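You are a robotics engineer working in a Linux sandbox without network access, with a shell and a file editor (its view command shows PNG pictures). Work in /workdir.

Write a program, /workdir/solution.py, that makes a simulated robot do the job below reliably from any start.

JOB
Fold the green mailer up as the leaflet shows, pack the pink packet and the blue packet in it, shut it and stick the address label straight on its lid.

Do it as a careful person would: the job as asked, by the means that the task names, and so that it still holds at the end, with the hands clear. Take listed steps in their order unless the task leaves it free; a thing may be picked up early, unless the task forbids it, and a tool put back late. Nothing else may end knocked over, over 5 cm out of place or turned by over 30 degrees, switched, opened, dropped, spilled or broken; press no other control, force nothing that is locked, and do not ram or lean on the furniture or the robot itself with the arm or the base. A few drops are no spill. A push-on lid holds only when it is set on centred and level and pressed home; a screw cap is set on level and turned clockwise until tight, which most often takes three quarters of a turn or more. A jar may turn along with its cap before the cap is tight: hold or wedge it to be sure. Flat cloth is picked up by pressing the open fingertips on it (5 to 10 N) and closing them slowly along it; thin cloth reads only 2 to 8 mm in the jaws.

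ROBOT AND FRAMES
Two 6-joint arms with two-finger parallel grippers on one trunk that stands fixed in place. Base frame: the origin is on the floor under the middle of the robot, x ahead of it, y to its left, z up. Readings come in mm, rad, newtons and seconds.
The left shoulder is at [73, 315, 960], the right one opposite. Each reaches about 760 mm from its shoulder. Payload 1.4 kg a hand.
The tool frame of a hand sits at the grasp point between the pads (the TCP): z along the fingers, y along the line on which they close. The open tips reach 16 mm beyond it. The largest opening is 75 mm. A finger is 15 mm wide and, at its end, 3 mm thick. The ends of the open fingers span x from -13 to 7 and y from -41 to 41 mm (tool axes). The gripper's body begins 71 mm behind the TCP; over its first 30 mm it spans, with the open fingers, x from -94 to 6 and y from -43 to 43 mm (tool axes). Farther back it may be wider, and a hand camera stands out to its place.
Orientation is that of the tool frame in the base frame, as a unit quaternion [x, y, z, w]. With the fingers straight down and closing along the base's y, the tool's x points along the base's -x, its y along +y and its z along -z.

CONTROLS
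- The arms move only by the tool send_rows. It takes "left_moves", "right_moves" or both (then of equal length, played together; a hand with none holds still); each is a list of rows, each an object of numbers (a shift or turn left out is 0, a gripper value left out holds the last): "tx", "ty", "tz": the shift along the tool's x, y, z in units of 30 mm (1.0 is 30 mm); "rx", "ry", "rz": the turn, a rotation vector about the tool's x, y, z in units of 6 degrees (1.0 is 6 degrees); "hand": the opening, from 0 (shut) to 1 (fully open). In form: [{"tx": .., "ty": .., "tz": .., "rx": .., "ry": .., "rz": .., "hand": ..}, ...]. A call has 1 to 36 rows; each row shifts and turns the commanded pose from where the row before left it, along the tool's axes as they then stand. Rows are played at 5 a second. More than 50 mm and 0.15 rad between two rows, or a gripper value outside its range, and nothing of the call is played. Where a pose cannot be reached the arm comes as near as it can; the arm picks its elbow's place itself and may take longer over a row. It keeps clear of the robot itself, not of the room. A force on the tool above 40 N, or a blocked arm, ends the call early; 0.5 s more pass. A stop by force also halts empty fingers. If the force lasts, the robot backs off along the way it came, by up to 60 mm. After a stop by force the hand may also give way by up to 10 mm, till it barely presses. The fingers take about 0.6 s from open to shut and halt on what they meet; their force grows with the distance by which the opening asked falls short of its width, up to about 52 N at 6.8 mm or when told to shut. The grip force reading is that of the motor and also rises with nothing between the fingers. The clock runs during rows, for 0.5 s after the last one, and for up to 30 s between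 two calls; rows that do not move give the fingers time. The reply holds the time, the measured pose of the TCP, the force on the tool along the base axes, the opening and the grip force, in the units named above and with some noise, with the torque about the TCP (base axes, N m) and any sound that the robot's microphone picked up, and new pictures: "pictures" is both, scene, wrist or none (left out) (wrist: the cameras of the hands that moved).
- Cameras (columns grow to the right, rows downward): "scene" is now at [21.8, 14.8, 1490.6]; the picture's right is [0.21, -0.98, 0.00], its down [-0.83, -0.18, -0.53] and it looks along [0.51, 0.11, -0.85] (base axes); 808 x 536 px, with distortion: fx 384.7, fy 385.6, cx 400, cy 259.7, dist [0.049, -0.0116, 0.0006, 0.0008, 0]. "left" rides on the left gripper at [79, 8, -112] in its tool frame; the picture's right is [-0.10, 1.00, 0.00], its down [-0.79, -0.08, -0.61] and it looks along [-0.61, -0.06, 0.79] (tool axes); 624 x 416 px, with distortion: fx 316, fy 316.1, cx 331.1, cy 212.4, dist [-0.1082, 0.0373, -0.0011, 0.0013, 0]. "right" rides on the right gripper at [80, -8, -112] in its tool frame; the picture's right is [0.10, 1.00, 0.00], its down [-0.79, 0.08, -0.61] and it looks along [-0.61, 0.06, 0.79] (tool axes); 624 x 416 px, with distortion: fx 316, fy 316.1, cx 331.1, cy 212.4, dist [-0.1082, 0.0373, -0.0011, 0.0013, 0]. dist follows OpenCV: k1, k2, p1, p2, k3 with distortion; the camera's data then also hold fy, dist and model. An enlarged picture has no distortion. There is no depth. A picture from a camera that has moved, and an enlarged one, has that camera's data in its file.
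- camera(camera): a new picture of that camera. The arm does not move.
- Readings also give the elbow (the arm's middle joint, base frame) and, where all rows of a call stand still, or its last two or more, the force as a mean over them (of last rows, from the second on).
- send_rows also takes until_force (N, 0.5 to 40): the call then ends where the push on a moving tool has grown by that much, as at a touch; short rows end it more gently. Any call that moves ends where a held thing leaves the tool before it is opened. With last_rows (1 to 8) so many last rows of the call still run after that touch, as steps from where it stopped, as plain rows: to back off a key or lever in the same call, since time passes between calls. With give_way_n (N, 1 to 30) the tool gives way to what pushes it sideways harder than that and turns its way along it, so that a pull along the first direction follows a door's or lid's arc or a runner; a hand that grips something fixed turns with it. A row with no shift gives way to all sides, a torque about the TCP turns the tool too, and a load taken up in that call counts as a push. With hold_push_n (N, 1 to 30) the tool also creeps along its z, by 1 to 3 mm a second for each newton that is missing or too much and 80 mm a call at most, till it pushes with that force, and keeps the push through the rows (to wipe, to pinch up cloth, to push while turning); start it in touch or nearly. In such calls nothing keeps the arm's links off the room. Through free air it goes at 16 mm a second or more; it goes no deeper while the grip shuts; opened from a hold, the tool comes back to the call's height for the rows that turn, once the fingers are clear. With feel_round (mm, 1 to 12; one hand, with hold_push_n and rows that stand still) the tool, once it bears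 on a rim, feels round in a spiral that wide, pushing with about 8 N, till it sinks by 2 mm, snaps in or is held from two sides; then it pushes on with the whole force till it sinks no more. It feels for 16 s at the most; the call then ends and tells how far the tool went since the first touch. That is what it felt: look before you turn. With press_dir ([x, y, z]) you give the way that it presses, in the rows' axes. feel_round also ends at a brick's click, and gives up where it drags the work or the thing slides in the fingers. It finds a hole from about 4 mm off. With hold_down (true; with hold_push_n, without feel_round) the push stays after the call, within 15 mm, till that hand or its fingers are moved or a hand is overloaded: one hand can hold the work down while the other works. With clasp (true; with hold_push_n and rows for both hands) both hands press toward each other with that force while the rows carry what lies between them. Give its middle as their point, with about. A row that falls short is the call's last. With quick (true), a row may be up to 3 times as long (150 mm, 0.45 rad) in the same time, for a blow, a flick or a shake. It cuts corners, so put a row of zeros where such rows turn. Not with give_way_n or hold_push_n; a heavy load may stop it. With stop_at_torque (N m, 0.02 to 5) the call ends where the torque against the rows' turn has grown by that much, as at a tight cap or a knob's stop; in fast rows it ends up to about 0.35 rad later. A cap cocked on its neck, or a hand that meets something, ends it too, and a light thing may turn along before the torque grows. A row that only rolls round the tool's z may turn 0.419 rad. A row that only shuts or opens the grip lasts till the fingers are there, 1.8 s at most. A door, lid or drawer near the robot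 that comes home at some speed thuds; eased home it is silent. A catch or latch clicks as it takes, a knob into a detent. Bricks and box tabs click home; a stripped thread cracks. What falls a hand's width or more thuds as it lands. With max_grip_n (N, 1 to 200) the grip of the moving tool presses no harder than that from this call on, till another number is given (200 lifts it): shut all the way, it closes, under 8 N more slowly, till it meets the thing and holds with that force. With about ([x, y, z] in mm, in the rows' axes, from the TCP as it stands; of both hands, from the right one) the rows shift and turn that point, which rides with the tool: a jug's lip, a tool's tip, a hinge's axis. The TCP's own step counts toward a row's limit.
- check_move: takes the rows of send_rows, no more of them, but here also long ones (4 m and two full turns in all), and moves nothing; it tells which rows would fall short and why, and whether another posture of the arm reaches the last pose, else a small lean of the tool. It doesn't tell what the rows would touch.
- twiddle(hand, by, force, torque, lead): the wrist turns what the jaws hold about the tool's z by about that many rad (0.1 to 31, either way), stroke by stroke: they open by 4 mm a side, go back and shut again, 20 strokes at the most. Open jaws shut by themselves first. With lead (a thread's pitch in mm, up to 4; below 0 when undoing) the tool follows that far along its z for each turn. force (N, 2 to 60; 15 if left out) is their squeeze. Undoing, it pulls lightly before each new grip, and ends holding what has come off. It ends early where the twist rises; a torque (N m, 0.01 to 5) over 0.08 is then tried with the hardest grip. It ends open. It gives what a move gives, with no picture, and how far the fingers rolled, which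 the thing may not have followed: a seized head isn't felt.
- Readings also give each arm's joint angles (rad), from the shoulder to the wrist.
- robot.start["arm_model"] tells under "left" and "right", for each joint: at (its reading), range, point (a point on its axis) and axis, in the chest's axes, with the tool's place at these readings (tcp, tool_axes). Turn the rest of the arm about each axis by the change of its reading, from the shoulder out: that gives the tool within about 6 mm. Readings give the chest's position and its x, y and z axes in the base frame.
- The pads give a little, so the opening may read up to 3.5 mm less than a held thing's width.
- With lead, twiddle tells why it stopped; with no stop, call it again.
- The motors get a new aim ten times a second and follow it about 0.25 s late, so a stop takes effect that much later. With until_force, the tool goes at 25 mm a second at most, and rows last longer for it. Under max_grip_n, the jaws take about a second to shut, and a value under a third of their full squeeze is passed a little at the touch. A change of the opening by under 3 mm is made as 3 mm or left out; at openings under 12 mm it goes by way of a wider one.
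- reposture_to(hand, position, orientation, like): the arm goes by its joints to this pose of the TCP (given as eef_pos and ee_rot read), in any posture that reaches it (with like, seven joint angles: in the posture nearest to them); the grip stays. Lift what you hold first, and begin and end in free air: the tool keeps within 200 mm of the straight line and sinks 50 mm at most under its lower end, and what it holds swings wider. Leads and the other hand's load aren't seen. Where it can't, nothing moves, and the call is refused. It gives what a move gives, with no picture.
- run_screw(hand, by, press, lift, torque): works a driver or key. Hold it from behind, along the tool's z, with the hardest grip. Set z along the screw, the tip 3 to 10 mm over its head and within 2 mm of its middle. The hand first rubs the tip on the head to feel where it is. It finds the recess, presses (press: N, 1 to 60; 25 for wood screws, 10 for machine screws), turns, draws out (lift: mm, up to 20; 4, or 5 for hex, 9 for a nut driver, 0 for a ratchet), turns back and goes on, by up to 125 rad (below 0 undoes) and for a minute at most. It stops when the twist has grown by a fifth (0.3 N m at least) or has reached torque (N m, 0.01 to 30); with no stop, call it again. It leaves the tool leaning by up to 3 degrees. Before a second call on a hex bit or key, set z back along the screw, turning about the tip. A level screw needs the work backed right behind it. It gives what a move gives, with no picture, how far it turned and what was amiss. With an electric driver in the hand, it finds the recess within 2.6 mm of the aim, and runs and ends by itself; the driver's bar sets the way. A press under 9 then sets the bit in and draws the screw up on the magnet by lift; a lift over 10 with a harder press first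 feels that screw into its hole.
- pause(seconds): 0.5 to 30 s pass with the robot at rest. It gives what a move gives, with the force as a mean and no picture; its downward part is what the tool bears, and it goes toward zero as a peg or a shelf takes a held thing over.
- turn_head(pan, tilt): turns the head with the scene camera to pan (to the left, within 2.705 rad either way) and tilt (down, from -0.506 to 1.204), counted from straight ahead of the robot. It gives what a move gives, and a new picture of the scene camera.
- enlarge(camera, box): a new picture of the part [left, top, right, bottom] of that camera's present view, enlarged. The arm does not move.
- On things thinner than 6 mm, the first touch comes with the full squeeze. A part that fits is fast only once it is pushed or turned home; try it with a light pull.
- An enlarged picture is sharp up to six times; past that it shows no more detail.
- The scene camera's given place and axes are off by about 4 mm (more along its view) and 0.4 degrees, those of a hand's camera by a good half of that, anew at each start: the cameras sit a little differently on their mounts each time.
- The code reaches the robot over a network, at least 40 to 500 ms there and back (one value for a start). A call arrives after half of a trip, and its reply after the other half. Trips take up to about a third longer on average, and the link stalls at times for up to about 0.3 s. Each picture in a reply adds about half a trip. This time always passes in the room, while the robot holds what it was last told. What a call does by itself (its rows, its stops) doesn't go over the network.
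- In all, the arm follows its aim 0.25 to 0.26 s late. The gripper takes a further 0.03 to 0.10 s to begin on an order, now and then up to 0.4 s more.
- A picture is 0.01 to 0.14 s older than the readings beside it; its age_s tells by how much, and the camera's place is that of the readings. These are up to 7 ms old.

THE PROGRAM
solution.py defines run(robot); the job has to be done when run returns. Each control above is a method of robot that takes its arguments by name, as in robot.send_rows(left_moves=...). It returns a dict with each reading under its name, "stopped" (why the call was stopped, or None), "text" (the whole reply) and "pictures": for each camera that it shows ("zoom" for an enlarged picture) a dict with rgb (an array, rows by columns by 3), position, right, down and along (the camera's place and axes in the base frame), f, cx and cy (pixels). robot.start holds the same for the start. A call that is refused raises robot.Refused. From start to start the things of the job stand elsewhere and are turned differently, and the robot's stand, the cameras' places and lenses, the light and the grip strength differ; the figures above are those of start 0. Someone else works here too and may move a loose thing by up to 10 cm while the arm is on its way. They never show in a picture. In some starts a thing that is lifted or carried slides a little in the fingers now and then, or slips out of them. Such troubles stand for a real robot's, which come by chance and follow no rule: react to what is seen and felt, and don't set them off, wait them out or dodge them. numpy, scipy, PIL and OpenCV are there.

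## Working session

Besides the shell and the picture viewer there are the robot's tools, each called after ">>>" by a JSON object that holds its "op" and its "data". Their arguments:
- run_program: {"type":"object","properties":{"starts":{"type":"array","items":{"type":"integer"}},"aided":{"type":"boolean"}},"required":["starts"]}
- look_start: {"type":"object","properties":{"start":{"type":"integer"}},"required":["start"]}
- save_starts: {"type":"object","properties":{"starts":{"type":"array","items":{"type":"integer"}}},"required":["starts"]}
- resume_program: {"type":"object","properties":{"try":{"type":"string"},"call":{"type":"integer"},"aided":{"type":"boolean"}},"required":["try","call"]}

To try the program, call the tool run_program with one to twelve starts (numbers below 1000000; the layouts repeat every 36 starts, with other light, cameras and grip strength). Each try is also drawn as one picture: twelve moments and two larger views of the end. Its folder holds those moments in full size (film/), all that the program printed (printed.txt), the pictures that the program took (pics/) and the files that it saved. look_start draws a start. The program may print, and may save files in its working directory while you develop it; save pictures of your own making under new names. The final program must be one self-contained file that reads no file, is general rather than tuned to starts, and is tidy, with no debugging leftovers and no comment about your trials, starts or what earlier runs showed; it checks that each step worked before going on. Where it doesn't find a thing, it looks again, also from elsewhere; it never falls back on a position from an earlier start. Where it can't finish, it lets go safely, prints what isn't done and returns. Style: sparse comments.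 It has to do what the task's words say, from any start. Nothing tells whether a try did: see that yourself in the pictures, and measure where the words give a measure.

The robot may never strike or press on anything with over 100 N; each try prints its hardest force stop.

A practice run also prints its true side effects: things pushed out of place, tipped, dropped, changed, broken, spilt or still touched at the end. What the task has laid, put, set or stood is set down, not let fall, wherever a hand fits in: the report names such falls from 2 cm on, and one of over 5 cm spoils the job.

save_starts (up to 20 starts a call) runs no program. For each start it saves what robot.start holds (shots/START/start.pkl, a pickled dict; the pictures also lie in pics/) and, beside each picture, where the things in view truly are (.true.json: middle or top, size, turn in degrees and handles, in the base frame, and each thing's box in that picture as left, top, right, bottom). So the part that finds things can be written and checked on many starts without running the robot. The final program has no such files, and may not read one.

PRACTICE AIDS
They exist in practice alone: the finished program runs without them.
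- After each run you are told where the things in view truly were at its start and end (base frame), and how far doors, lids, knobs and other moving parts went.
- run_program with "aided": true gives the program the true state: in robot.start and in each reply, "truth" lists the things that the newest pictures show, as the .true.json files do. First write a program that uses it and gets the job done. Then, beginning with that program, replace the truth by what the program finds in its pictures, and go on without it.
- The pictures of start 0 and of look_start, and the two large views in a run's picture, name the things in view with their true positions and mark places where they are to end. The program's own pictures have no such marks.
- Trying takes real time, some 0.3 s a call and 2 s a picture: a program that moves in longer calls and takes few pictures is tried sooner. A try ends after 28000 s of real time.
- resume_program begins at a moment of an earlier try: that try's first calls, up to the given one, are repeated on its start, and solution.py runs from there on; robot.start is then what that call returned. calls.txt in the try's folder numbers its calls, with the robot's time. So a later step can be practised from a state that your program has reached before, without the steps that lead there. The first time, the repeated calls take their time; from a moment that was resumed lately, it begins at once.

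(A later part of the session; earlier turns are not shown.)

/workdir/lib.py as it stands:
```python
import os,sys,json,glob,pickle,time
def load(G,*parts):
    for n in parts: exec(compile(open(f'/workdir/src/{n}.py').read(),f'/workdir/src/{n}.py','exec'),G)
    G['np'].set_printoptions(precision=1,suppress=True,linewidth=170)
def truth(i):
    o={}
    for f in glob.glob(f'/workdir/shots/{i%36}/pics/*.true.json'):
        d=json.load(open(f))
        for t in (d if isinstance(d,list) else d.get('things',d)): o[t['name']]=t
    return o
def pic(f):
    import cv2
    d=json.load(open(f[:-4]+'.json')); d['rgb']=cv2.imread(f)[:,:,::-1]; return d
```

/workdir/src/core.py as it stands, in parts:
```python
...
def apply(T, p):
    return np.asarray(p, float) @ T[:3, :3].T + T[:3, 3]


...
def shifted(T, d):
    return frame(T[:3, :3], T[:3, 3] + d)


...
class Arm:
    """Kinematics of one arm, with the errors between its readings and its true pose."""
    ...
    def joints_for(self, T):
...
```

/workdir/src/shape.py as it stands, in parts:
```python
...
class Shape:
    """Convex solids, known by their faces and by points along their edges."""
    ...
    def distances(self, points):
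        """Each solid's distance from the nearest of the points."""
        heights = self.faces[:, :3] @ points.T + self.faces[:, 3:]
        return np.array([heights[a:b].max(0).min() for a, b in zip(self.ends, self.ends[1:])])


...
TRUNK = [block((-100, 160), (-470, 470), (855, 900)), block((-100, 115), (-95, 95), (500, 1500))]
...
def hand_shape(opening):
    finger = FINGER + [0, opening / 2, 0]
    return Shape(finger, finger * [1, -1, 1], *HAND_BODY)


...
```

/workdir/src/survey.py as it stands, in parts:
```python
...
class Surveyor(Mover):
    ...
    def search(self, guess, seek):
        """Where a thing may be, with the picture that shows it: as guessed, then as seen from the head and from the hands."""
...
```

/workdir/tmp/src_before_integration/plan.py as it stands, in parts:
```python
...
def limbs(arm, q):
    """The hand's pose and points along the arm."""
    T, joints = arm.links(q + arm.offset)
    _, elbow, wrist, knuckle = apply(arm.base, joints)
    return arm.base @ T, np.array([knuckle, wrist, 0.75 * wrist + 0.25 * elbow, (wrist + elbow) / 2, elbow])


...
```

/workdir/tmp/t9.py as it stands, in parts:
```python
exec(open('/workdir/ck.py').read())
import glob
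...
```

```bash
cd /workdir && cat src/sight.py src/survey.py src/pack.py
```

```text
def tint(rgb, colour):
    """Above zero where a pixel has the colour."""
    r, g, b = np.moveaxis(rgb, -1, 0)
    excess, least = {"green": (g - np.maximum(r, b), 0.11), "blue": (b - np.maximum(r, g), 0.25),
                     "pink": (np.minimum((r + b) / 2 - g, r - b), 0.16)}[colour]
    return excess / ((r + g + b) / 3 + 15) - least


class Chart:
    """A level grid of points, to which pictures are mapped."""

    def __init__(self, low, high, pitch, height=TABLE):
        self.low, self.pitch, self.height = np.array(low[:2], float), pitch, height
        x, y = np.meshgrid(*(np.arange(a, b, pitch) for a, b in zip(self.low, high)))
        self.points = np.dstack([x, y, np.full(x.shape, height)])

    def cells(self, points):
        return (np.asarray(points)[..., :2] - self.low) / self.pitch

    def shadow(self, solids, eye):
        """The cells that these convex solids hide from the eye."""
        mask = np.zeros(self.points.shape[:2], np.uint8)
        for points in solids:
            cast = eye + (points - eye) * (self.height - eye[2]) / np.minimum(points[:, 2:] - eye[2], -1)
            cv2.fillConvexPoly(mask, cv2.convexHull((8 * self.cells(cast)).astype(np.int32)), 1, shift=3)
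        return mask > 0

    def patches(self, mask, least):
        """The points of each connected patch of at least that area, the largest first."""
        count, index = cv2.connectedComponents(mask.astype(np.uint8), connectivity=4)
        areas = np.bincount(index.ravel()) * self.pitch ** 2
        return [self.points[index == i, :2].astype(np.float32) for i in np.argsort(-areas) if i and areas[i] > least]


class View:
    """A picture with the pose of its camera."""

    def __init__(self, picture, correction):
        axes = Rotation.from_matrix(np.transpose([picture[axis] for axis in ("right", "down", "along")])).as_matrix()
        self.correction, self.pose = correction, correction @ frame(axes, picture["position"])
        self.eye = self.pose[:3, 3]
        self.focus, self.centre = np.array([picture["f"], picture.get("fy", picture["f"])]), (picture["cx"], picture["cy"])
        self.lens = picture.get("dist", np.zeros(5))
        self.rgb = cv2.GaussianBlur(np.float32(picture["rgb"]), (0, 0), 0.7)

    def project(self, points):
        local = apply(inverse(self.pose), points)
        x, y = np.moveaxis(np.clip(local[..., :2] / np.maximum(local[..., 2:], 1), -1.5, 1.5), -1, 0)
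        r, (k1, k2, p1, p2) = x * x + y * y, self.lens[:4]
        scale = 1 + r * (k1 + k2 * r) + 2 * (p1 * y + p2 * x)
        return np.float32(np.stack([x * scale + p2 * r, y * scale + p1 * r], -1) * self.focus + self.centre)

    def sample(self, points):
        """The colours at a grid of points; not a number where they are hidden or out of view."""
        return cv2.remap(self.rgb, self.project(points), None, cv2.INTER_LINEAR, borderValue=[np.nan] * 3)

    def hide(self, solids):
        mask = np.zeros(self.rgb.shape[:2], np.uint8)
        for points in solids:
            if ((points - self.eye) @ self.pose[:3, 2]).min() > 30:
                cv2.fillConvexPoly(mask, cv2.convexHull(self.project(points).astype(np.int32)), 1)
        self.rgb[cv2.dilate(mask, np.ones((11, 11))) > 0] = np.nan

    def edges(self, points, normals, reach):
        """How far along each normal the green ends, sought within `reach` pixels, and a pixel's size there."""
        pixel = (points - self.eye) @ self.pose[:3, 2] / self.focus[0]
        steps = np.arange(-reach, reach + 1.0)
        green = tint(self.sample(points[:, None] + (normals * pixel[:, None])[:, None] * steps[:, None]), "green")
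        inner, outer = green[:, :-1], green[:, 1:]
        found = np.where((inner > 0) & (outer <= 0), steps[:-1] + inner / np.maximum(inner - outer, 1e-6), np.inf)
        return found[np.arange(len(found)), np.abs(found).argmin(1)] * pixel, pixel


def panel_rim(name):
    """Points round a panel, the way out at each, and whether the edge is a cut one."""
    outline = np.array(PANELS[name][3], np.float32)
    sense = np.sign(cv2.contourArea(outline, True))
    rim = [(*point, *unit([q[1] - p[1], p[0] - q[0]]) * sense)
           for p, q in zip(outline, np.roll(outline, -1, 0)) for point in strung(p, q, 4.5)[1:-1]]
    points, out = np.hsplit(np.array(rim), 2)
    cut = [all(cv2.pointPolygonTest(np.float32(panel[3]), tuple(p), False) < 0 for panel in PANELS.values()) for p in points + out]
    return np.c_[points, np.zeros(len(rim))], np.c_[out, np.zeros(len(rim))], np.array(cut)


RIMS = {name: panel_rim(name) for name in PANELS}
BOUNDS = {name: ConvexHull(panel[3]).equations for name, panel in PANELS.items()}


def hangs_from(name, crease):
    return name is not None and (name == crease or hangs_from(PANELS[name][0], crease))


def card_solids(place, angles):
    return [apply(place @ T, [(u, v, CARD / 2) for u, v in PANELS[name][3]]) for name, T in folded(angles).items()]


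def first_hit(eye, points, poses):
    """Where the ray to each point meets the card, as a share of the way to the point."""
    nearest = np.full(len(points), np.inf)
    for name, T in poses.items():
        start = apply(inverse(T), eye)
        rays = apply(inverse(T), points) - start
        share = (CARD * (start[2] > 0) - start[2]) / rays[:, 2]
        inside = ((start + share[:, None] * rays)[:, :2] @ BOUNDS[name][:, :2].T + BOUNDS[name][:, 2]).max(1) < 0.3
        nearest = np.where(inside & (share > 0), np.minimum(nearest, share), nearest)
    return nearest


def contour(eye, place, angles):
    """Where the eye sees the green of the card end: the points, their normals and their panels' numbers."""
    poses, rows = {name: place @ T for name, T in folded(angles).items()}, []
    for number, (name, T) in enumerate(poses.items()):
        points, out, cut = RIMS[name]
        points, out = apply(T, points + CARD * UP * (apply(inverse(T), eye)[2] > 0)), out @ T[:3, :3].T
        rays = unit(points - eye)
        across = np.cross(rays, np.cross(T[:3, 2], out))
        normals = unit(across)
        facing = (normals * out).sum(1) * (np.linalg.norm(across, axis=1) > 0.5)
        brown = cut & ((rays * out).sum(1) < -0.7)
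        rows.append(np.c_[points, normals * np.sign(facing)[:, None], brown, np.full(len(cut), number)][np.abs(facing) > 0.06])
    rows = np.concatenate(rows)
    behind = first_hit(eye, rows[:, :3] + 3.5 * rows[:, 3:6], poses)
    rows = rows[np.isinf(behind) | ((rows[:, 6] > 0) & (behind > 1.01))]
    return rows[:, :3], rows[:, 3:6], rows[:, 7].astype(int)


def match(view, clues, pose, yaws, reach, pitch):
    """The pose near this one, turned by one of the yaws, in which each clue's solids cover the most of its evidence; and the mean of that."""
    corners = apply(pose, np.concatenate([solid for _, solids in clues for solid in solids]))
    middle, radius = pose[:3, 3], np.linalg.norm(corners - pose[:3, 3], axis=1).max() + np.ptp(corners[:, 2])
    wide, close = (Chart(middle - r, middle + r, pitch, middle[2]) for r in (radius + reach, radius))
    colours = view.sample(wide.points)
    seen = [cv2.GaussianBlur(np.float32(evidence(colours)) * np.isfinite(colours[..., 0]), (0, 0), 1.5) for evidence, _ in clues]
    found = []
    for yaw in yaws:
        turned = tipped(middle, UP, yaw) @ pose
        masks = np.float32([close.shadow([apply(turned, solid) for solid in solids], view.eye) for _, solids in clues])
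        _, score, _, cell = cv2.minMaxLoc(sum(cv2.matchTemplate(*pair, cv2.TM_CCORR) for pair in zip(seen, masks)))
        found.append((score, shifted(turned, [*(pitch * np.array(cell) - reach), 0]), score / masks.sum()))
    return max(found, key=lambda f: f[0])[1:]


def locate(view, place, angles, yaws, reach):
    return match(view, [(lambda rgb: 2 * (tint(rgb, "green") > 0) - 1, card_solids(np.eye(4), angles))], place, yaws, reach, 4)[0]


# `agreed` and `missed` count the visible points of the contour that do and do not lie on an edge in the picture.
Fit = namedtuple("Fit", "place angles information agreed missed")


def fit_card(view, place, angles, pivot=None):
    """Fit the place and the angles of the loose creases; with a pivot the card may also leave the table."""
    loose = [name for name, angle in angles.items() if angle % 90]
    hangs = np.array([[hangs_from(name, crease) for crease in loose] for name in PANELS])
    lying = 1e-5 if pivot is None else 1
    prior = np.r_[30, 30, 30 * lying, 0.2 * lying, 0.2 * lying, 0.2, [0.08] * len(loose)] ** -2.0
    pivot, angles, total = place[:3, 3] if pivot is None else pivot, dict(angles), np.zeros(len(prior))
    for reach in (30, 24, 18, 13, 9, 7, 5, 4, 4):
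        points, normals, panels = contour(view.eye, place, angles)
        offsets, pixel = view.edges(points, normals, reach)
        hinges = [(np.cross(place[:3, :3] @ axis, points - apply(place, point)) * normals).sum(1)
                  for point, axis in (crease_line(name, angles) for name in loose)]
        slopes = np.c_[normals, np.cross(points - pivot, normals), np.reshape(hinges, (-1, len(points))).T * hangs[panels]]
        found, step = np.isfinite(offsets), np.zeros(len(prior))
        slopes, wanted = slopes[found] / pixel[found, None], offsets[found] / pixel[found]
        for _ in range(5):
            weighted = slopes.T / (1 + ((wanted - slopes @ step) * 4 / reach) ** 2)
            information = weighted @ slopes + np.diag(prior)
            step = np.linalg.solve(information, weighted @ wanted - prior * total)
        total += step
        place = nudge(step, pivot) @ place
        angles.update({name: angles[name] + math.degrees(change) for name, change in zip(loose, step[6:])})
    seen, close = np.isfinite(view.sample(points[None])[0, :, 0]), np.abs(offsets) < 2.5 * pixel
    return Fit(place, angles, information, (seen & close).sum(), (seen & ~close).sum())


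def reshaped(mask, how, cells):
    return cv2.morphologyEx(np.uint8(mask), how, cv2.getStructuringElement(cv2.MORPH_ELLIPSE, (cells, cells))) > 0


def packet_clues(colour):
    return [(lambda rgb: 3 * (tint(rgb, colour) > 0), [PACKET])]


def grey(rgb, wood):
    """The brightness of what has no colour, relative to the table's."""
    red, green, blue = np.moveaxis(rgb / wood, -1, 0)
    return np.where((blue > 1.35 * red) & (blue > 1.2 * green) & (green > red), red, np.nan)


def label_clues(wood):
    margin = [block(x, y, [0]) for x, y in (((-58, 58), (46, 92)), ((-58, -50), (-12, 46)), ((50, 58), (-12, 46)))]
    return [(lambda rgb: 2 * reshaped(grey(rgb, wood) > 0.9, cv2.MORPH_CLOSE, 5) - 1, [LABEL]),
            (lambda rgb: 3 * (grey(rgb, wood) < 0.8) - 1, margin)]


def wood_colour(view):
    colours = view.sample(Chart((300, -350), (600, 350), 8).points)
    warmth = colours[..., 0] / (colours[..., 2] + 5)
    return np.median(colours[warmth > 0.9 * np.nanpercentile(warmth, 90)], axis=0)


def wooden(rgb, wood):
    shade = rgb / wood
    level = shade.mean(-1, keepdims=True)
    return ((np.abs(shade - level) < 0.09 * level) & (level > 0.4)).all(-1)


def find_table(view, wood):
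    """The corner of the room in which the table stands, with x toward the wall behind and y toward the one on the left."""
    chart = Chart((100, -700), (1100, 800), 4)
    points = chart.points[reshaped(wooden(view.sample(chart.points), wood), cv2.MORPH_OPEN, 5)]

    def edge(values):
        values = np.sort(values)
        rank = np.arange(len(values))
        scores = rank - np.searchsorted(values, values - 12) - 0.3 * rank[::-1]
        return scores.max(), values[scores.argmax()]

    found = [(R, *map(edge, (points @ R).T[:2])) for R in (turn(UP, yaw) for yaw in np.arange(-12.25, 12.5, 0.5))]
    R, (_, x), (_, y) = max(found, key=lambda f: f[1][0] + f[2][0])
    return frame(R, R @ [x, y, TABLE])


def find_others(view, wood, table, known):
    """Solids round whatever else stands on the table. What hides the table's far edge is tall and leans back."""
    chart = Chart((100, -800), (1000, 750), 4)
    colours, (x, y, _) = view.sample(chart.points), np.moveaxis(apply(inverse(table), chart.points), -1, 0)
    explained = wooden(colours, wood) | reshaped(chart.shadow(known, view.eye), cv2.MORPH_DILATE, 9) | np.isnan(colours[..., 0])
    mask = reshaped((15 - DEPTH < x) & (x < -25) & (y < -25) & ~explained, cv2.MORPH_OPEN, 5)
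    for points in chart.patches(mask, 900):
        foot = cv2.approxPolyDP(cv2.convexHull(points), 4, True)[:, 0]
        foot = np.c_[foot, np.full(len(foot), TABLE)]
        tall = apply(inverse(table), foot)[:, 0].max() > -60
        yield np.r_[foot - 50 * UP, foot, foot + (table[:3, :3] @ [70, 0, 270] if tall else 35 * UP)]
AREA = (140, -720), (860, 720)
PACKETS = ("pink", "blue")
# How far off an arm's joints, its base and its camera may be, then the head camera (mm and rad).
ARM_ERRORS = np.repeat([0.02, 0.07, 8, 0.02, 2, 0.005], 3)
HEAD_ERRORS = np.repeat([5, 0.007], 3)
Sighting = namedtuple("Sighting", "arm q way assumed place pivot weight")


def merit(fit):
    return fit.agreed - 2 * fit.missed


class Surveyor(Mover):
    """Finds the things on the table, and the errors of the arms and cameras."""

    def __init__(self, robot):
        super().__init__(robot)
        self.sight, self.sightings, self.contacts, self.errors = np.eye(4), [], [], np.zeros(45)
        self.random = np.random.default_rng(0)
        self.wide = View(robot.turn_head(pan=0, tilt=1.0)["pictures"]["scene"], self.sight)
        self.wood = wood_colour(self.wide)
        self.table = find_table(self.wide, self.wood)
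        self.furnish()

    def view(self, low, high, top=80):
        """An enlarged picture of that part of the table, without the robot."""
        corners = self.wide.project(block(*zip(low[:2], high[:2]), (TABLE, TABLE + top)))
        size = np.array(self.wide.rgb.shape[1::-1])
        box = np.r_[np.clip(corners.min(0), 0, size - 60), np.clip(corners.max(0), 60, size)]
        view = View(self.robot.enlarge(camera="scene", box=box.astype(int).tolist())["pictures"]["zoom"], self.sight)
        view.hide(self.robot_solids())
        return view

    def view_round(self, points, margin=50):
        return self.view(points.min(0) - margin, points.max(0) + margin, points[:, 2].max() - TABLE)

    def hand_view(self, arm):
        self.hold(arm, pictures="wrist")
        view = View(self.reply["pictures"][arm.name], arm.pose @ arm.mount @ inverse(arm.read))
        view.hide(self.robot_solids())
        return view

    def robot_solids(self):
        solids, cube = TRUNK[:1], block(*[(-34, 34)] * 3)
        for arm in self.arms:
            joints = limbs(arm, arm.q)[1]
            solids += [apply(arm.pose, solid) for solid in hand_shape(4 * round(arm.opening / 4)).solids]
            solids += [np.r_[cube + p, cube + q] for p, q in zip(joints, joints[1:])]
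        return solids

    def search(self, guess, seek):
        """Where a thing may be, with the picture that shows it: as guessed, then as seen from the head and from the hands."""
        if guess is not None:
            yield guess, []
        self.rest()
        view = self.view(*AREA)
        yield seek(view), []
        for arm in self.arms:
            for y in (250, 90):
                self.travel(arm, Touch(posed(attitude(-15 * arm.side, -8), [310, y * arm.side, 960]), WIDEST))
                view = self.hand_view(arm)
                yield seek(view), [view]
            self.rest(arm)

    def find(self, name):
        """The pose of a packet, or of the label on its feeder."""
        clues, height = (packet_clues(name), 9) if name in PACKETS else (label_clues(self.wood), 75)
        halves = [self.table @ frame(None, [-350, y, height]) for y in (-300, -880)]

        def seek(view):
            return max((match(view, clues, half, range(0, 360, 12), 292, 4) for half in halves), key=lambda found: found[1])[0]

        for guess, views in self.search(self.loose.get(name), seek):
            for view in [self.view_round(guess[None, :3, 3], 100), *views]:
                pose, score = match(view, clues, guess, range(0, 360, 6), 40, 2)
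                self.noted("find", name, view, pose, score)
                if score > 0.65:
                    self.loose[name] = match(view, clues[:1], pose, np.arange(-8, 8, 0.5), 6, 0.75)[0]
                    if name == "label":
                        self.loose["feeder"] = self.loose[name]
                    self.furnish()
                    return self.loose[name]
        raise Failed(f"the {name}{' packet' * (name in PACKETS)} is not to be seen")

    def card(self, place=None):
        return apply(self.place if place is None else place, card_points(tuple(self.angles.items())))

    def card_view(self, place):
        view = self.view_round(self.card(place))
        view.hide([apply(T, SOLIDS[name]) for name, T in self.loose.items()])
        self.seen = view
        return view

    def look(self, *creases):
        """Find the mailer's place and angles; the named creases may stand anyhow."""
        middle = frame(None, [430, -40, TABLE])
        known = self.place if self.place[2, 3] else None
        for guess, _ in self.search(known, lambda view: locate(view, middle, self.angles, self.headings(), 320)):
            view = self.card_view(guess)
            starts = guess, locate(view, guess, self.angles, range(-24, 25, 4), 60)
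            fit = max((fit_card(view, place, self.angles) for place in starts), key=merit)
            for crease in creases:
                fit = max(fit, *(fit_card(view, fit.place, {**fit.angles, crease: angle}) for angle in (1, 12, 30, 55, 80, 105)), key=merit)
            self.noted("look", view, fit)
            if merit(fit) > 40:
                self.place, self.angles = fit.place, fit.angles
                return
        raise Failed("the mailer is not to be seen")

    def glance(self):
        """Check the mailer's place while the hands are at it."""
        fit = fit_card(self.card_view(self.place), self.place, self.angles)
        self.noted("glance", self.seen, fit)
        if fit.missed > fit.agreed or gap(fit.place, self.place)[0] > 25:
            raise Failed("the mailer was moved")
        if merit(fit) > 40:
            self.place = fit.place

    def headings(self):
        """A shut box looks the same from both ends."""
        return heading(self.place) + np.arange(-60, 61, 6) if self.angles["lid"] > 45 else range(0, 360, 6)

    def take_stock(self):
        self.rest()
        view = self.view(*AREA)
        self.table = find_table(view, self.wood)
        self.furnish()
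        self.rest()
        self.look()
        for name in (*PACKETS, "label"):
            self.find(name)
        known = card_solids(self.place, self.angles) + [apply(T, SOLIDS[name]) for name, T in self.loose.items()]
        self.others = list(find_others(view, self.wood, self.table, known))
        self.furnish()

    def viewpoints(self, arm, count):
        """Widely differing poses from which the hand's camera sees much of the blank."""
        random, found = self.random, []
        eye, along = np.array([79, 8 * arm.side, -112]), unit([-0.5, -0.06 * arm.side, 0.87])
        for _ in range(4000):
            R = attitude(*random.uniform([-150, -35, -75], [150, 60, 75]))
            ray = R @ along
            target = apply(self.place, [0, 55, 0]) + [*random.uniform(-60, 60, 2), 0]
            touch = Touch(posed(R, target - ray * random.uniform(230, 330), eye))
            if ray[2] < -0.5 and touch.pose[2, 3] > TABLE + 85 and arm.slack(arm.solve(touch.pose)) > 0.15:
                spare = margins(self.stage({arm: touch, self.hand(arm.side): self.resting(self.hand(arm.side))}), self.room)
                if all(m > (15 if "joints" in name else 35) for name, m in spare.items() if name.startswith((arm.name, "hands"))):
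                    found.append((arm.solve(touch.pose), touch))
            if len(found) > 12 * count:
                break
        chosen = found[:1]
        while len(chosen) < min(count, len(found)):
            chosen.append(max(found, key=lambda f: min(np.linalg.norm(f[0] - q) for q, _ in chosen)))
        while chosen:
            yield chosen.pop(np.argmin([np.abs(q - arm.aim).max() for q, _ in chosen]))[1]

    def sighting(self, view, arm=None):
        pivot = (arm.pose if arm else self.place)[:3, 3]
        view.hide([apply(T, SOLIDS[name]) for name, T in self.loose.items()])
        fit = fit_card(view, locate(view, self.place, self.angles, (-8, -4, 0, 4, 8), 80), self.angles, pivot)
        self.noted("sighting", view, fit)
        if fit.agreed < 70 + 3 * fit.missed:
            return []
        spread = np.linalg.inv(fit.information) + np.diag(np.repeat([0.6, 0.002] if arm else [0.3, 0.0005], 3) ** 2)
        return [Sighting(arm, arm and arm.q, arm and arm.way[0], arm.pose @ arm.mount if arm else self.sight,
                         fit.place, pivot, np.linalg.inv(np.linalg.cholesky(spread)))]

    def calibrate(self):
        """Look at the flat blank with every camera, and find the errors that make all the sightings agree."""
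        self.take_stock()
        sightings, before = self.sighting(self.view_round(self.card())), self.place
        for arm in self.arms:
            seen = []
            for count in (9, 4, 4):
                for touch in self.viewpoints(arm, count) if len(seen) < 8 else ():
                    self.travel(arm, touch, 35)
                    seen += self.sighting(self.hand_view(arm), arm)
            self.rest(arm)
            if len(seen) < 6 or not sightings:
                raise Failed("the cameras do not see enough of the blank")
            sightings += seen
        self.look()
        if gap(before, self.place)[0] > 4:
            raise Failed("the blank was moved")
        self.sightings = sightings
        self.adjust()
        self.take_stock()

    def adjust(self):
        def misfit(x):
            errors, (dx, dy, yaw) = x[:42] * np.r_[ARM_ERRORS, ARM_ERRORS, HEAD_ERRORS], x[42:]
            for arm, e in zip(self.arms, (errors[:18], errors[18:36])):
                arm.offset, arm.base, arm.mount = e[:6], nudge(e[6:12], arm.shoulder), nudge(e[12:], [79, 0, -112])
            self.sight, out = nudge(errors[36:], self.wide.eye), [x]
            first = self.sightings[0].place
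            place = frame(turn(UP, heading(first) + 5 * yaw), [*first[:2, 3] + [50 * dx, 50 * dy], TABLE])
            for s in self.sightings:
                camera = s.arm.true_pose(s.q, s.way) @ s.arm.mount if s.arm else self.sight
                off = s.assumed @ inverse(camera) @ place @ inverse(s.place)
                out.append(s.weight @ np.r_[apply(off, s.pivot) - s.pivot, rot_log(off[:3, :3])])
            out += [np.full(6, 0.6 * (apply(arm.true_pose(q), TIP)[2] - TABLE - CARD)) for arm, q in self.contacts]
            return np.concatenate(out)

        for _ in range(3):
            start, slopes, weights = misfit(self.errors), approx_fprime(self.errors, misfit, 1e-4), 1
            for _ in range(10):
                step = np.linalg.solve(slopes.T * weights @ slopes, -slopes.T * weights @ start)
                left = ((start + slopes @ step)[len(step):].reshape(-1, 6) ** 2).mean(1)
                weights = np.r_[np.ones(len(step)), np.repeat(1 / (1 + left / 6), 6)]
            self.errors = self.errors + step
        self.noted("adjusted", misfit(self.errors))
        if np.median(np.abs(misfit(self.errors))) > 2:
            self.sightings = []
            raise Failed("the cameras do not agree")
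SLOTS = {"pink": 33, "blue": -33}


def packet_grip(pose, pitch, opening=0.0):
    return Touch(pose @ posed(attitude(0, pitch), [6 * sin(pitch), 0, 5 * abs(sin(pitch)) - 4]), opening, on=("base", ("inner", -1), ("outer", -1)))


class Packer(Surveyor):
    """Carries the packets."""

    def __init__(self, robot):
        super().__init__(robot)
        self.packed = set()

    def carry(self, colour, course, ranges):
        """Take the packet low over the table and through the poses that course(*settings) gives, and set it down at the last."""
        start = self.find(colour)

        def touches(side, taken, laid, pitch, *settings):
            first = start @ frame(turn(UP, taken))
            poses = [first, shifted(first, (80 if self.in_box(start) else 26) * UP)] + [T @ frame(turn(UP, laid)) for T in course(*settings)]
            grips = [packet_grip(T, pitch, 52) for T in poses]
            ends = [grips[0]._replace(opening=68), grips[-1]._replace(opening=57)]
            return [backed(ends[0], -45 * ends[0].pose[:3, 2]), ends[0], *grips[1:], ends[1], backed(ends[1], -75 * ends[1].pose[:3, 2])]

        def stages(side, *settings):
            return [self.stage({self.hand(side): touch}) for touch in touches(side, *settings)]

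        def twist(way):
            side, taken, laid = way
            middle = [liked for liked, _, _ in ranges]
            return sum(abs(self.hand(side).solve(t.pose)[5]) for t in touches(*way, 0, *middle)[1::3]) + 3 * (side * start[1, 3] > 0)

        self.furnish(colour)
        ways = sorted(((side, taken, laid) for side in (-1, 1) for taken in (0, 180) for laid in (0, 180)), key=twist)[:3]
        settings = self.plan(f"carry the {colour} packet", stages, [(15, -35, 50)] + ranges, ways=ways)
        arm, (above, around, *held, opened, clear) = self.hand(settings[0]), touches(*settings)
        self.furnish()
        self.rest(self.hand(arm.side))
        self.travel(arm, above)
        self.settle(arm, tries=2)
        view = self.hand_view(arm)
        seen, score = match(view, packet_clues(colour), start, range(-30, 31, 3), 40, 2)
        self.noted("hover", colour, view, seen, score)
        if score < 0.25 or gap(seen, start)[0] > 14:
            raise Failed(f"the {colour} packet was moved")
        self.glide({arm: around}, step=8)
        self.hold(arm, 1, 0, max_grip_n=6)
        for touch in held:
            if not 12 < arm.opening < 56:
                raise Failed(f"the {colour} packet is not in the fingers")
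            self.glide({arm: touch._replace(opening=0)}, step=7 if touch is held[-1] else 15)
            if touch is held[-2]:
                self.settle(arm, tries=2)
        kept = arm.opening > 12
        self.snap("set", arm.name)
        self.hold(arm, 2, opened.opening / WIDEST)
        self.glide({arm: clear}, step=10, max_grip_n=200)
        self.loose[colour] = course(*settings[4:])[-1]
        self.furnish()
        self.rest()
        self.find(colour)
        if not kept:
            raise Failed(f"the {colour} packet slipped from the fingers")

    def in_box(self, pose):
        return self.angles["inner", 1] > 80 and (np.abs(apply(inverse(self.place) @ pose, PACKET)[:, :2]) < [88, 66]).all()

    def pack(self, colour):
        def course(lean, v, u):
            slot = self.place @ frame(turn([0, -side, 0], lean) @ turn(UP, 90), [side * u, v, CARD + 8 + 25 * sin(lean)])
            over = shifted(slot, 76 * slot[:3, 2])
            beside = self.place @ frame(turn(UP, 90), [math.copysign(205, apply(inverse(self.place), start[:3, 3])[0]), 0, 35])
            return [over, slot] if self.in_box(start) else [beside, shifted(blend(beside, over, 0.35), 40 * UP), over, slot]

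        self.rest()
        self.look()
        start, side = self.find(colour), np.sign(SLOTS[colour])
        self.carry(colour, course, [(8, 0, 16), (6, 1, 10), (33, 31, 36)])
        self.look()
        if not self.in_box(self.loose[colour]):
            raise Failed(f"the {colour} packet is not in the mailer")
        self.packed.add(colour)
        del self.loose[colour]
        self.furnish()
```

```bash
cd /workdir && cat src/lid.py src/label.py; cat ck.py ed.py build.py dry.py show.sh sum.sh
```

```text
class Closer(Folder):
    def present(self, what, side, make, ranges):
        """Plan a step along with the place of the box, and bring the box there with the hand that is to hold it."""
        def holder(*grip):
            return {self.hand(side): self.front_grip(self.place, {}, *grip, side)._replace(force=-6 * UP)}

        def stages(*settings):
            first, self.place = self.stage(holder(*settings[3:5])), self.spot(*settings[:3])
            later, self.place = make(holder(*settings[3:5]), *settings[5:]), first.place
            return [first, *later]

        settings = self.plan(what, stages, [*SPOT[:2], (15 * side, -45, 45), (10, -20, 40), (30, 0, 45), *ranges])
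        self.slide(self.spot(*settings[:3]), side, *settings[3:5])
        self.glide(holder(*settings[3:5]), rows=3)
        self.glance()
        return settings[5:]

    def crease(self, flap, side):
        """Take a flap of the lid by its faces and twist it about its crease."""
        arm = self.hand(side)

        def twisted(angle, u, v, slant, ahead):
            angles = {**self.angles, flap: angle}
            pose = panel_pose(flap, angles) @ gripping(side * u, v, 90 + side * (90 + slant), -side)
            return Touch(self.place @ tipped(pose[:3, 3], crease_line(flap, angles)[1], max(0, ahead - angle)) @ pose, on=(flap,))

        def stages(holder, *grip):
            states = [(start, 60, 45), (start, 60, 0), (102, 0, 0), (56, 24, 0), (56, 24, 45)]
            touches = [twisted(angle, *grip) for angle, _, _ in states]
            return [self.stage({arm: backed(t, -away * t.pose[:3, 2], opening=opening), **holder}, {flap: angle})
                    for t, (angle, opening, away) in zip(touches, states)]

        start = self.angles[flap]
        spot = [(30, 0, 48), (268, 260, 276), (60, 5, 90)] if flap == "tuck" else [(103, 97, 108), (190, 170, 200), (30, -10, 70)]
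        grip = self.present("crease a flap of the lid", -side, stages, spot + [(0, 0, 35)])
        flat = twisted(start, *grip)
        self.grasp(arm, flat, -45 * flat.pose[:3, 2], 60)
        self.glide(*[{arm: twisted(angle, *grip)} for angle in np.linspace(start, 102, 11)])
        self.snap("twisted")
        self.robot.pause(seconds=3)
        self.glide(*[{arm: twisted(angle, *grip)} for angle in (87, 71, 56)])
        self.angles[flap] = 55
        self.leave(arm, -45 * arm.goal[:3, 2], 24)
        self.rest(arm)
        self.leave(self.hand(-side), 65 * UP, 24)

    def clamping(self, side, lid, u, v, slant, opening=0.0, place=None):
        """The hand on the lid and a wing that is folded onto it, one finger lying against the lid."""
        angles, place = {**self.angles, "lid": lid, ("wing", side): 172}, self.place if place is None else place
        grip = shifted(gripping(side * u, v, 90 + side * (90 + slant), -side), max(2, opening / 2 - 4) * UP)
        return self.stage({self.hand(side): Touch(place @ panel_pose("lid", angles) @ grip, opening, on=("lid", ("wing", side)))}, angles, place)

    def unclamping(self, side, lid, grip, place=None):
        stage = self.clamping(side, lid, *grip, 60, place)
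        return [stage._replace(hands={arm: backed(t, k * side * stage.place[:3, 0]) for arm, t in stage.hands.items()}) for k in (0, 55)]

    def flatten_wing(self, side):
        """Fold a creased wing right onto the lid, so that it will stay past the square. The left hand also bends the lid forward."""
        arm, other, lid = self.hand(side), self.hand(-side), self.angles["lid"]

        def pushing(away, force, *grip):
            outward = side * self.place[:3, 0]
            return {arm: backed(self.clamping(side, lid, *grip).hands[arm], away * outward, opening=64, force=-force * outward)}

        def stages(holder, *grip):
            pushes = [self.clamping(side, lid, *grip)._replace(hands={**pushing(away, 0, *grip), **holder}) for away in (68, 0)]
            return [*pushes, self.clamping(side, lid if side > 0 else 45, *grip)]

        grip = self.present("flatten a wing", -side, stages, [(44, 38, 48), (190, 176, 200), (0, -30, 30)])
        self.travel(arm, pushing(68, 0, *grip)[arm])
        self.glide(*[pushing(*state, *grip) for state in ((54, 0), (27, 3.5), (0, 2.5))], step=7)
        self.snap("pushed")
        self.hold(arm, 1, 0)
        self.glide(self.clamping(side, lid, *grip).hands, rows=2)
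        if not 4 < arm.opening < 12:
            raise Failed("a wing did not fold")
        self.angles["wing", side] = 100
        self.leave(other, 65 * UP, 24)
        self.rest(other)
        if side < 0:
            self.swing_lid(grip)
        self.glide(*[stage.hands for stage in self.unclamping(side, self.angles["lid"], grip)], rows=8)

    def swing_lid(self, grip):
        left, angles = self.left, np.linspace(self.angles["lid"], 45, 12)
        self.glide(*[{left: self.clamping(-1, angle, *grip).hands[left]._replace(force=-2.5 * UP)} for angle in angles])
        self.snap("swung")
        self.robot.pause(seconds=4)
        spot = self.plan("let the lid go", lambda *s: self.unclamping(-1, 16, grip, self.spot(*s)), [*SPOT[:2], (28, 0, 45)])
        self.glide(*[self.clamping(-1, angle, *grip).hands for angle in (36, 26, 16)])
        self.place, self.angles["lid"] = self.spot(*spot), 16
        self.glide(self.clamping(-1, 16, *grip).hands, rows=8)

    def shut_lid(self):
        """With the left hand as a stop behind the box, one right finger bends the tuck in and the other lowers the lid."""
        left, right = self.arms
        lid, rest = self.angles["lid"], self.angles["tuck"]

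        def tucking(angle, tuck, depth, closing, u, lean, back, *stop):
            angles, R = {"lid": angle, "tuck": tuck}, turn([-1, 0, 0], back) @ leaning(lean, 0, 90)
            lower = self.nudging(angles, "tuck", u, depth, R, 0, 1)
            upper = self.nudging(angles, "lid", u, 28, R, 0, -1, moments={"lid": closing})
            span = (lower.pose[:3, 3] - upper.pose[:3, 3]) @ upper.axes[0] / max(0.1, lower.pose[:3, 1] @ upper.axes[0])
            touch = self.nudging(angles, "tuck", u, depth, R, min(span + 8 * (not closing), 72), 1, 2)
            touch = touch._replace(force=touch.force + upper.force, on=("lid", "tuck"))
            held, behind = self.nudging(angles, "back", u, 20, leaning(*stop, -1)), self.place[:3, 1]
            return self.stage({right: touch, left: held._replace(force=-max(0, touch.force @ behind - 0.5) * behind)}, angles)

        def shutting(angle, push, u, lean, back, *stop):
            angles = {"lid": angle, "tuck": np.interp(angle, [67, 90], [103, 90])}
            touch = self.nudging(angles, "lid", u, 26, turn([-1, 0, 0], back) @ leaning(lean, 0, 90), 56, -1, 2)
            return self.stage({right: touch._replace(force=-push * UP)}, angles)

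        def away(arm):
            return 15 * (self.place[:3, 1] + UP) if arm is left else 30 * UP

        def stages(*settings):
            first, *later = (tucking(*course[i], *settings) for i in (0, 4, 8, -1))
            return [first._replace(hands={arm: backed(t, away(arm)) for arm, t in first.hands.items()}), *later, shutting(90, 12, *settings)]

        course = [(*state, 11, 0) for state in [*np.linspace((lid, rest), (40, rest + 14), 4), (43, 82), (45, 91), (46, 100)]]
        course += [(48, 108, 16, 0), (53, 111, 20, 150), (58, 111, 23, 250), (63, 111, 25, 280), (68, 109, 26, 300)]
        settings = self.prepare("shut the lid", stages, [(18, 14, 30), (20, 0, 45), (-26, -40, -15), (55, 20, 75), (25, 0, 50), (80, -90, 130)])
        steps = [tucking(*state, *settings).hands for state in course]
        self.approach(left, backed(steps[0][left], NONE), away(left))
        self.approach(right, backed(steps[0][right], 8 * UP), away(right))
        self.guide([{right: hands[right]} for hands in steps[:3]], limit=3)
        for part in (steps[3:5], steps[5:7], steps[7:9], steps[9:10], steps[10:11], steps[11:]):
            self.guide(part, limit=4)
            self.snap("tuck", "right")
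        self.glide({left: backed(steps[-1][left], 3 * self.place[:3, 1]), **shutting(68, 2, *settings).hands}, rows=4)
        self.snap("free", "right")
        self.guide([shutting(angle, 4, *settings).hands for angle in (74, 80, 85, 89)], limit=6)
        self.snap("down", "right")
        self.glide(shutting(90, 14, *settings).hands, rows=4)
        self.snap("pressed", "right")
        self.robot.pause(seconds=10)
        self.angles.update({"lid": 90.5, "tuck": 90.5, ("wing", 1): 91, ("wing", -1): 91})
        self.leave(right, 70 * UP)
        self.leave(left, away(left))
LABEL_SPOT = np.array([18.0, 1.5, 64.0])


def label_grip(label, dip, slant, camera, droop=0.0):
    """Fingers on the label's near corner, bending it up by `dip`; the rest of it slopes by `droop`."""
    near = tipped([0, 46, 0], [-1, 0, 0], droop) @ tipped([0, -15, 0], [-1, 0, 0], dip - droop)
    return Touch(label @ near @ shifted(gripping(-33 * camera, -32, 90 - camera * slant, camera), -CARD / 2 * UP))


class Labeller(Closer):
    label_taken = label_laid = label_rubbed = False

    def rubbing(self, u, v, *lean):
        return Touch(self.place @ posed(leaning(*lean, -1), LABEL_SPOT + [u, v, 2]), force=-7 * UP, near=25)

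    def stick_label(self):
        left, right = self.arms
        label = self.find("label")

        def stages(camera, slant, take, lay, *pin):
            taken, held = label_grip(label, take, slant, camera), {left: self.rubbing(0, 5, *pin)}
            laid = label_grip(self.place @ frame(None, LABEL_SPOT), lay, slant, camera)._replace(on=("lid", "tuck", "front"))
            return [*(self.stage({right: backed(taken, d, opening=18 + take)}) for d in (NONE, -25 * label[:3, 1], 60 * UP)),
                    *(self.stage({right: backed(laid, d, opening=12), **held}) for d in (NONE, -35 * self.place[:3, 1])),
                    self.stage({right: backed(laid, 60 * UP)})]

        camera, slant, take, lay, *pin = self.prepare("stick the label on", stages, [(30, -30, 55), (8, 6, 50), (24, 23, 50)] + PIN[1:],
                                                      ways=[(-1,), (1,)])
        grip = partial(label_grip, slant=slant, camera=camera)
        taken, spot = grip(label, take), self.place @ frame(None, LABEL_SPOT)
        self.approach(right, backed(taken, NONE, opening=14 + take), -25 * label[:3, 1])
        self.snap("around", "right")
        self.glide({right: taken}, rows=6, max_grip_n=200)
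        self.snap("pinched", "right")
        rolled = carried(taken, label @ tipped([-camera * 17, 0, 0], [0, camera, 0], 16) @ inverse(label))
        self.glide({right: rolled}, rows=4)
        self.glide({right: backed(rolled, 55 * UP + 10 * camera * label[:3, 0])}, step=6)
        self.snap("peeled", "right")
        if right.miss()[2] > 7:
            self.glide({right: taken})
            raise Failed("the label does not come off the feeder")
        self.glide({right: grip(shifted(label, 70 * UP), take, droop=take)})
        self.travel(right, grip(shifted(spot, 70 * UP), lay, droop=lay))
        if self.label_at(label) is not None:
            raise Failed("the label stayed on the feeder")
        self.label_taken = True
        self.glide({right: grip(shifted(spot, 45 * UP), lay, droop=lay)})
        self.settle(right)
        self.snap("over")
        self.glide({right: grip(shifted(spot, 15 * UP), lay, droop=lay)}, step=4)
        self.glide(*[{right: grip(spot, lay, droop=droop)} for droop in np.linspace(lay, 1, 7)], step=3)
        self.settle(right)
        self.snap("laid")
        self.press({left: self.rubbing(0, 5, *pin)})
        self.label_laid = True
        self.leave(right, -35 * self.place[:3, 1] + 15 * UP, 12)
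        self.rest(right)
        self.leave(left, 30 * UP)

    def label_at(self, guess):
        view, clues = self.view_round(guess[None, :3, 3], 100), label_clues(self.wood)[:1]
        pose, score = match(view, clues, guess, np.arange(-20, 20, 0.5), 24, 1.5)
        self.noted("find", "label at", view, pose, score)
        return pose if score > 0.5 else None

    def rub_label(self):
        spot = self.place @ frame(None, LABEL_SPOT)
        label = self.label_at(spot)
        if label is None:
            raise Failed("the label is not on the lid")
        off = inverse(spot) @ label
        dabs = apply(off, [(u, v, 0) for u in (-33, 0, 33) for v in (-31, 0, 31)])[:, :2]
        lean = self.prepare("rub the label down", lambda *s: [self.stage({self.left: self.rubbing(*dab, *s)}) for dab in dabs[::2]], PIN[1:])
        touches = [self.rubbing(*dab, *lean) for dab in dabs]
        self.travel(self.left, backed(touches[0], 30 * UP))
        self.glide(*[{self.left: t} for dab in touches for t in (backed(dab, 10 * UP), backed(dab, NONE), dab, dab, backed(dab, 10 * UP))], rows=2)
        self.label_rubbed = True
        if abs(heading(off)) > 5:
            print(f"The label is {abs(heading(off)):.0f} degrees askew.")
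"""exec-able: B(run,start,ck) gives the worker of a checkpoint"""
import sys,os; sys.path.insert(0,'/workdir')
os.environ['OMP_NUM_THREADS']=os.environ['OPENBLAS_NUM_THREADS']='1'
from lib import load,truth,pic
load(globals(),*'core blank shape plan sight mover survey pack arrange fold lid label main dev3'.split())
log=print; UNTIL=None; LIMIT=1e9
class _R: start=None; Refused=Exception
def B(run,start,ck): return restore(_R(),f'/workdir/runs/{run:03d}_start{start}/ck_{ck}.pkl')
def sub(f,a,b,n=1):
    f='/workdir/src/'+f+'.py'; s=open(f).read(); assert a in s,(f,a); open(f,'w').write(s.replace(a,b) if n==0 else s.replace(a,b,n))
def cut(f,a,b,new=''):
    f='/workdir/src/'+f+'.py'; s=open(f).read(); i=s.index(a); j=s.index(b,i) if b else len(s); open(f,'w').write(s[:i]+new+s[j:])
"""build.py [extra parts] [@RUN[.start]:checkpoint ...] [-until] [limit=SECONDS]"""
import sys,glob,pickle
MAIN='core blank shape plan sight mover survey pack arrange fold lid label main'.split()
A=sys.argv[1:]; parts=MAIN+['dev3']+[a for a in A if a[0] not in '@-' and '=' not in a]; until=[a[1:] for a in A if a[0]=='-']; R={}
opt=dict(a.split('=') for a in A if '=' in a)
for a in A:
    if a[0]=='@':
        run,ck=a[1:].split(':'); run,_,start=run.partition('.'); d=glob.glob(f'/workdir/runs/{int(run):03d}_start{start or "*"}')[0]
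        R[start]=(int(run),ck); print('resume',d,'call',pickle.load(open(f'{d}/ck_{ck}.pkl','rb'))[0])
s='\n\n'.join(open(f'/workdir/src/{n}.py').read() for n in parts)+f'\nRESUME={R!r}\nUNTIL={until[0] if until else None!r}\nLIMIT={opt.get("limit",6000)}\n'
open(opt.get('out','/workdir/solution.py'),'w').write(s)
"""dry.py LAYOUT [words]: runs the job on a kinematic stand-in; draws the planned stages whose title has one of the words."""
import sys,pickle,os,time
os.environ['OMP_NUM_THREADS']=os.environ['OPENBLAS_NUM_THREADS']='1'
sys.path.insert(0,'/workdir')
from lib import load,truth
load(globals(),*'core blank shape plan sight mover survey pack arrange fold lid label main dev3'.split())
cv2.setNumThreads(1)
RESUME={}; UNTIL=os.environ.get('UNTIL'); LIMIT=1e9; DRY=True; log=print; SHOTS=[]; WORDS=sys.argv[2:]
def draw(b,st,tag):
    polys=[]
    for n,T in folded(st.angles).items():
        o=np.array(PANELS[n][3],float); polys.append((apply(st.place@T,np.c_[o,np.full(len(o),1.5)]),(70,170,70)))
    sol=[(apply(t.pose,V),(200,140,90) if a.side>0 else (90,140,220)) for a,t in st.hands.items() for V in hand_shape(t.opening).solids]+[(V,(170,170,170)) for V in b.room.solids[4:] if V[:,2].max()<900]
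    for V,col in sol:
        h=ConvexHull(V)
        for s,e in zip(h.simplices,h.equations): polys.append((V[s],tuple(float(c*(.65+.35*e[:3]@[-.4,.3,.85])) for c in col)))
    ims=[]; u=unit(st.place[:3,0]*[1,1,0]); v=np.cross(UP,u)
    for right,up in((u,v),(u,UP),(v,UP)):
        near=np.cross(right,up); im=np.full((250,310,3),245,np.uint8); c=st.place[:3,3]+30*v+[0,0,110]
        for V,col in sorted(polys,key=lambda p:(p[0]@near).mean()):
            p=np.c_[155+(V-c)@right*.6,150-(V-c)@up*.6].round().astype(np.int32); cv2.fillPoly(im,[p],col)
            if len(V)>3: cv2.polylines(im,[p],True,(0,70,0),1)
        ims.append(im)
    cv2.putText(ims[0],tag,(4,16),0,.5,(0,0,0)); SHOTS.append(np.vstack(ims))
def drawn(b,what,stages):
    if any(w in what for w in WORDS):
        for st in stages: draw(b,st,what)
ROWS=[0]
class Any(float):
    def __lt__(a,b): return b!=55
    def __gt__(a,b): return True
def play(self,paths,grips=None,leads=None,**o):
    st=self.parted(paths,grips or{},leads or{}); n=len(next(iter(st.values()))); ROWS[0]+=n*.2+.8
    for a in paths:
        for r in self.rows(a,st[a]):
            d=30*np.linalg.norm([r['tx'],r['ty'],r['tz']]); t=np.radians(6)*np.linalg.norm([r['rx'],r['ry'],r['rz']])
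            if d>49 or t>.147: print('ROW TOO LONG',d,t)
        a.q=a.aim+FLEX*a.lead/(1/STIFFNESS+FLEX); a.opening=Any(); a.read=a.links(a.q)[0]
    return True
class Fake:
    class Refused(Exception): pass
    def __init__(s,i): s.start=pickle.load(open(f'/workdir/shots/{i%36}/start.pkl','rb'))
    def __getattr__(s,n): return lambda **k:s.start
def calibrate(b):
    t=truth(LAYOUT); P=lambda n,z:frame(turn(UP,t[n]['yaw']),[*t[n]['centre'][:2],z])
    b.table=pickle.load(open('/workdir/tmp/tables.pkl','rb'))[LAYOUT]
    b.place=P('green mailer',740); b.loose={c:P(c+' packet',749) for c in PACKETS if c+' packet' in t}
    for c in PACKETS: b.loose.setdefault(c,b.table@frame(None,[-400-100*(c=='pink'),-120,9]))
    b.loose['label']=b.loose['feeder']=P('address label',815) if 'address label' in t else b.table@frame(turn(UP,-90),[-330,-900,75])
    if not all(n in t for n in('address label','pink packet','blue packet')): print('GUESSED',[n for n in('address label','pink packet','blue packet') if n not in t])
    b.table=pickle.load(open('/workdir/tmp/tables.pkl','rb'))[LAYOUT]
    tall=lambda x,y:apply(b.table,np.r_[block((x,-25),y,(-50,0)),block((x+70,45),y,[270])])
    b.others=[tall(-215,(-535 if LAYOUT==10 else -455,-25)),tall(-220,(-1500,-1160)),apply(b.table,block((-420,-320),(-1200,-1070),(-50,35)))]
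    b.furnish(); b.sightings=[1]
    for a in b.arms: b.play({a:[a.solve(b.resting(a).pose)]})
    print('table',mine(b.table),{n:mine(T) for n,T in b.loose.items() if n!='label'})
Body.clicks=property(lambda s:1,lambda s,v:None); Body.play=play; Body.settle=lambda *a,**k:None; Mover.drawn=drawn; Surveyor.calibrate=calibrate
Mover.trace=Mover.snap=Surveyor.glance=Surveyor.adjust=Surveyor.hand_view=lambda *a,**k:None
def look(b,*c): b.place=lying(*bearings(b.place))
Surveyor.look=look; Surveyor.find=lambda b,n:b.loose[n]
match=lambda v,c,pose,*a:(pose,1)
Labeller.label_at=lambda b,g:g if b.label_taken else None
_noted=noted
Mover.noted=lambda b,what,*a:None if what=='hover' else _noted(b,what,*a)
checkpoint=lambda b,n:print('==',n,mine(b.place),'%.0f s cpu %.0f'%(ROWS[0],time.process_time()))
def fail(b,what,*a):
    if what=='failed' and not os.environ.get('GO'): raise Until(str(a[0])+' '+' '.join(f'{f.name}:{f.lineno}' for f in traceback.extract_tb(a[0].__traceback__)[1:]))
    if what!='hover': _noted(b,what,*a)
Mover.noted=fail
if __name__=='__main__':
    LAYOUT=int(sys.argv[1])
    try: b=Worker(Fake(LAYOUT)); b.work(); print('DONE %.0f s cpu %.0f'%(ROWS[0],time.process_time()))
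    except Until as e: print('STOPPED',e)
    finally:
        if SHOTS: cv2.imwrite('/workdir/tmp/a.png',np.hstack(SHOTS[-5:]))
# show.sh RUN START FROM [TO] [all]: log of steps FROM..TO
awk -v a=$3 -v b=${4:-$3} '/^==/{n=$2} n>=a&&n<=b' /workdir/runs/$(printf %03d $1)_start$2/log.txt | grep -v '^!! [0-9.]* stops so far[^|]*$' | ( [ -n "$5" ] && cat || grep -v "^     [lr] miss" ) | sed 's/stops so far[^|]*| //; s/; the commanded pose is now.*//' | cut -c1-${W:-200}
# sum.sh RUN: per start, the failures and how it ended
for d in $(ls -d /workdir/runs/$(printf %03d $1)_start* | sort -t t -k3 -n); do echo "$(basename $d | cut -d_ -f2): $(awk '/^==/{split($0,a,"|"); s=substr(a[1],4); t=a[2]} /^FAILED/{printf "[%s> %s] ", s, substr($0,8,60)} /^(DONE|UNTIL|GAVE|CRASH)/{printf "%s @%s%s", substr($0,1,40), s, t}' $d/log.txt)"; done
```

```bash
cd /workdir && cat src/k1.py && cat > tmp/body.py <<'E'
exec(open('/workdir/ck.py').read())
D=pickle.load(open('/workdir/runs/079_start0/body.pkl','rb'))
print(len(D)); 
for o,Ts,t in D[:4]: print(o,len(Ts),t[:400].replace('\n','|'))
E
python3 tmp/body.py
```

```text
def run(robot):
    b=Body(robot); R,L=b.right,b.left; rnd=np.random.default_rng(1); out=[]
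    for a,p in((L,[250,430,1100]),(R,[420,-200,950])): b.play({a:b.sweep(a,a.solve(posed(attitude(0,20),p)))})
    def row(A,Bp,h):
        s=inverse(A)@Bp; return dict(zip(("tx","ty","tz","rx","ry","rz","hand"),np.r_[s[:3,3]/30,np.degrees(rot_log(s[:3,:3]))/6,h].tolist()))
    for h in (0,1):
      b.hold(R,4,h); n=0
      while n<300:
        Rm=attitude(*rnd.uniform([-120,-25,-50],[150,70,50])); y,z=rnd.uniform([-520,725],[100,900 if n%3 else 780])
        Ts=[]
        for x in range(440,150,-8):
            T=posed(Rm,[x,y,z])
            if R.slack(R.joints_for(T))<0.03:
                if Ts: break
                continue
            Ts.append(T)
        if len(Ts)<8: continue
        qs=np.linspace(R.aim,R.joints_for(Ts[0]),5)[1:-1]; Ts=[R.links(q)[0] for q in qs]+Ts[:33]
        r=robot.check_move(right_moves=[row(A,Bp,h) for A,Bp in zip([R.sent]+Ts,Ts)]); out.append((h,Ts,r['text'])); n+=1
    pickle.dump(out,open('body.pkl','wb'))
600
0 30 right hand would fall short: row 17, 18, 19, 20, 21, 22, 23, 24, 25, 26, 27, 28, 29, 30 (row 17: the arm would meet the robot's body; short by 5.0 mm and 0.0 rad; no clear posture reaches the last pose from here)
0 36 right hand would fall short: row 22, 23, 24, 25, 26, 27, 28, 29, 30, 31, 32, 33, 34, 35, 36 (row 22: the arm would meet the robot's body; short by 9.0 mm and 0.0 rad; no clear posture reaches the last pose from here)
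0 36 right hand would fall short: row 31, 32, 33, 34, 35, 36 (row 31: the arm would meet the robot's body; short by 7.0 mm and 0.0 rad; no clear posture reaches the last pose from here)
0 36 every row is in reach
```

```bash
cd /workdir && cat > tmp/body.py <<'E'
exec(open('/workdir/ck.py').read())
D=pickle.load(open('/workdir/runs/079_start0/body.pkl','rb'))
A=Arm('right'); hits=[]; free=[]
for o,Ts,t in D:
    m=re.search(r"\(row (\d+): the arm would meet the robot's body; short by ([\d.]+) mm and ([\d.]+) rad",t)
    if m:
        n=int(m[1]); d=float(m[2])
        if n>4: hits.append((o,shifted(Ts[n-1],[min(d,8),0,0]),d)); free+= [(o,T) for T in Ts[3:n-1]]
    elif 'every' in t: free+=[(o,T) for T in Ts[3:]]
print(len(hits),len(free))
pickle.dump((hits,free),open('/workdir/tmp/hits.pkl','wb'))
room=Shape(*TRUNK,pitch=2000)
out=[]
for o,T,d in hits:
    q=A.joints_for(T); _,limb=limbs(A,q); sh=hand_shape(76*o)
    ds=[room.distances(apply(T,Shape(s,pitch=8).points)).min() for s in sh.solids]+[room.distances(limb[i:i+1]).min() for i in (0,1,2)]
    out.append(ds)
out=np.array(out); k=out[:,:6].argmin(1)
for i in range(6):
    s=out[k==i,i]
    if len(s): print(i,len(s),np.percentile(s,[0,10,50,90,100]))
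print(np.percentile([h[2] for h in hits],[0,10,50,90,100]))
print(out.min(0))
E
python3 tmp/body.py
```

```text
371 13830
0 54 [-21.7 -17.6   3.3  12.6  30. ]
1 27 [-21.5 -15.5   5.6  19.1  30.4]
2 28 [-38.7 -11.7  -1.2  15.1  30.9]
3 76 [-48.5 -21.4  -6.   13.9  42.6]
4 177 [-72.9 -22.3  -6.   15.5  33.9]
5 9 [-21.7  -5.9  14.   25.6  28.6]
[ 3.  4.  7. 10. 12.]
[-32.8 -21.6 -38.7 -48.5 -72.9 -47.6  -3.   -5.1 -14. ]
```

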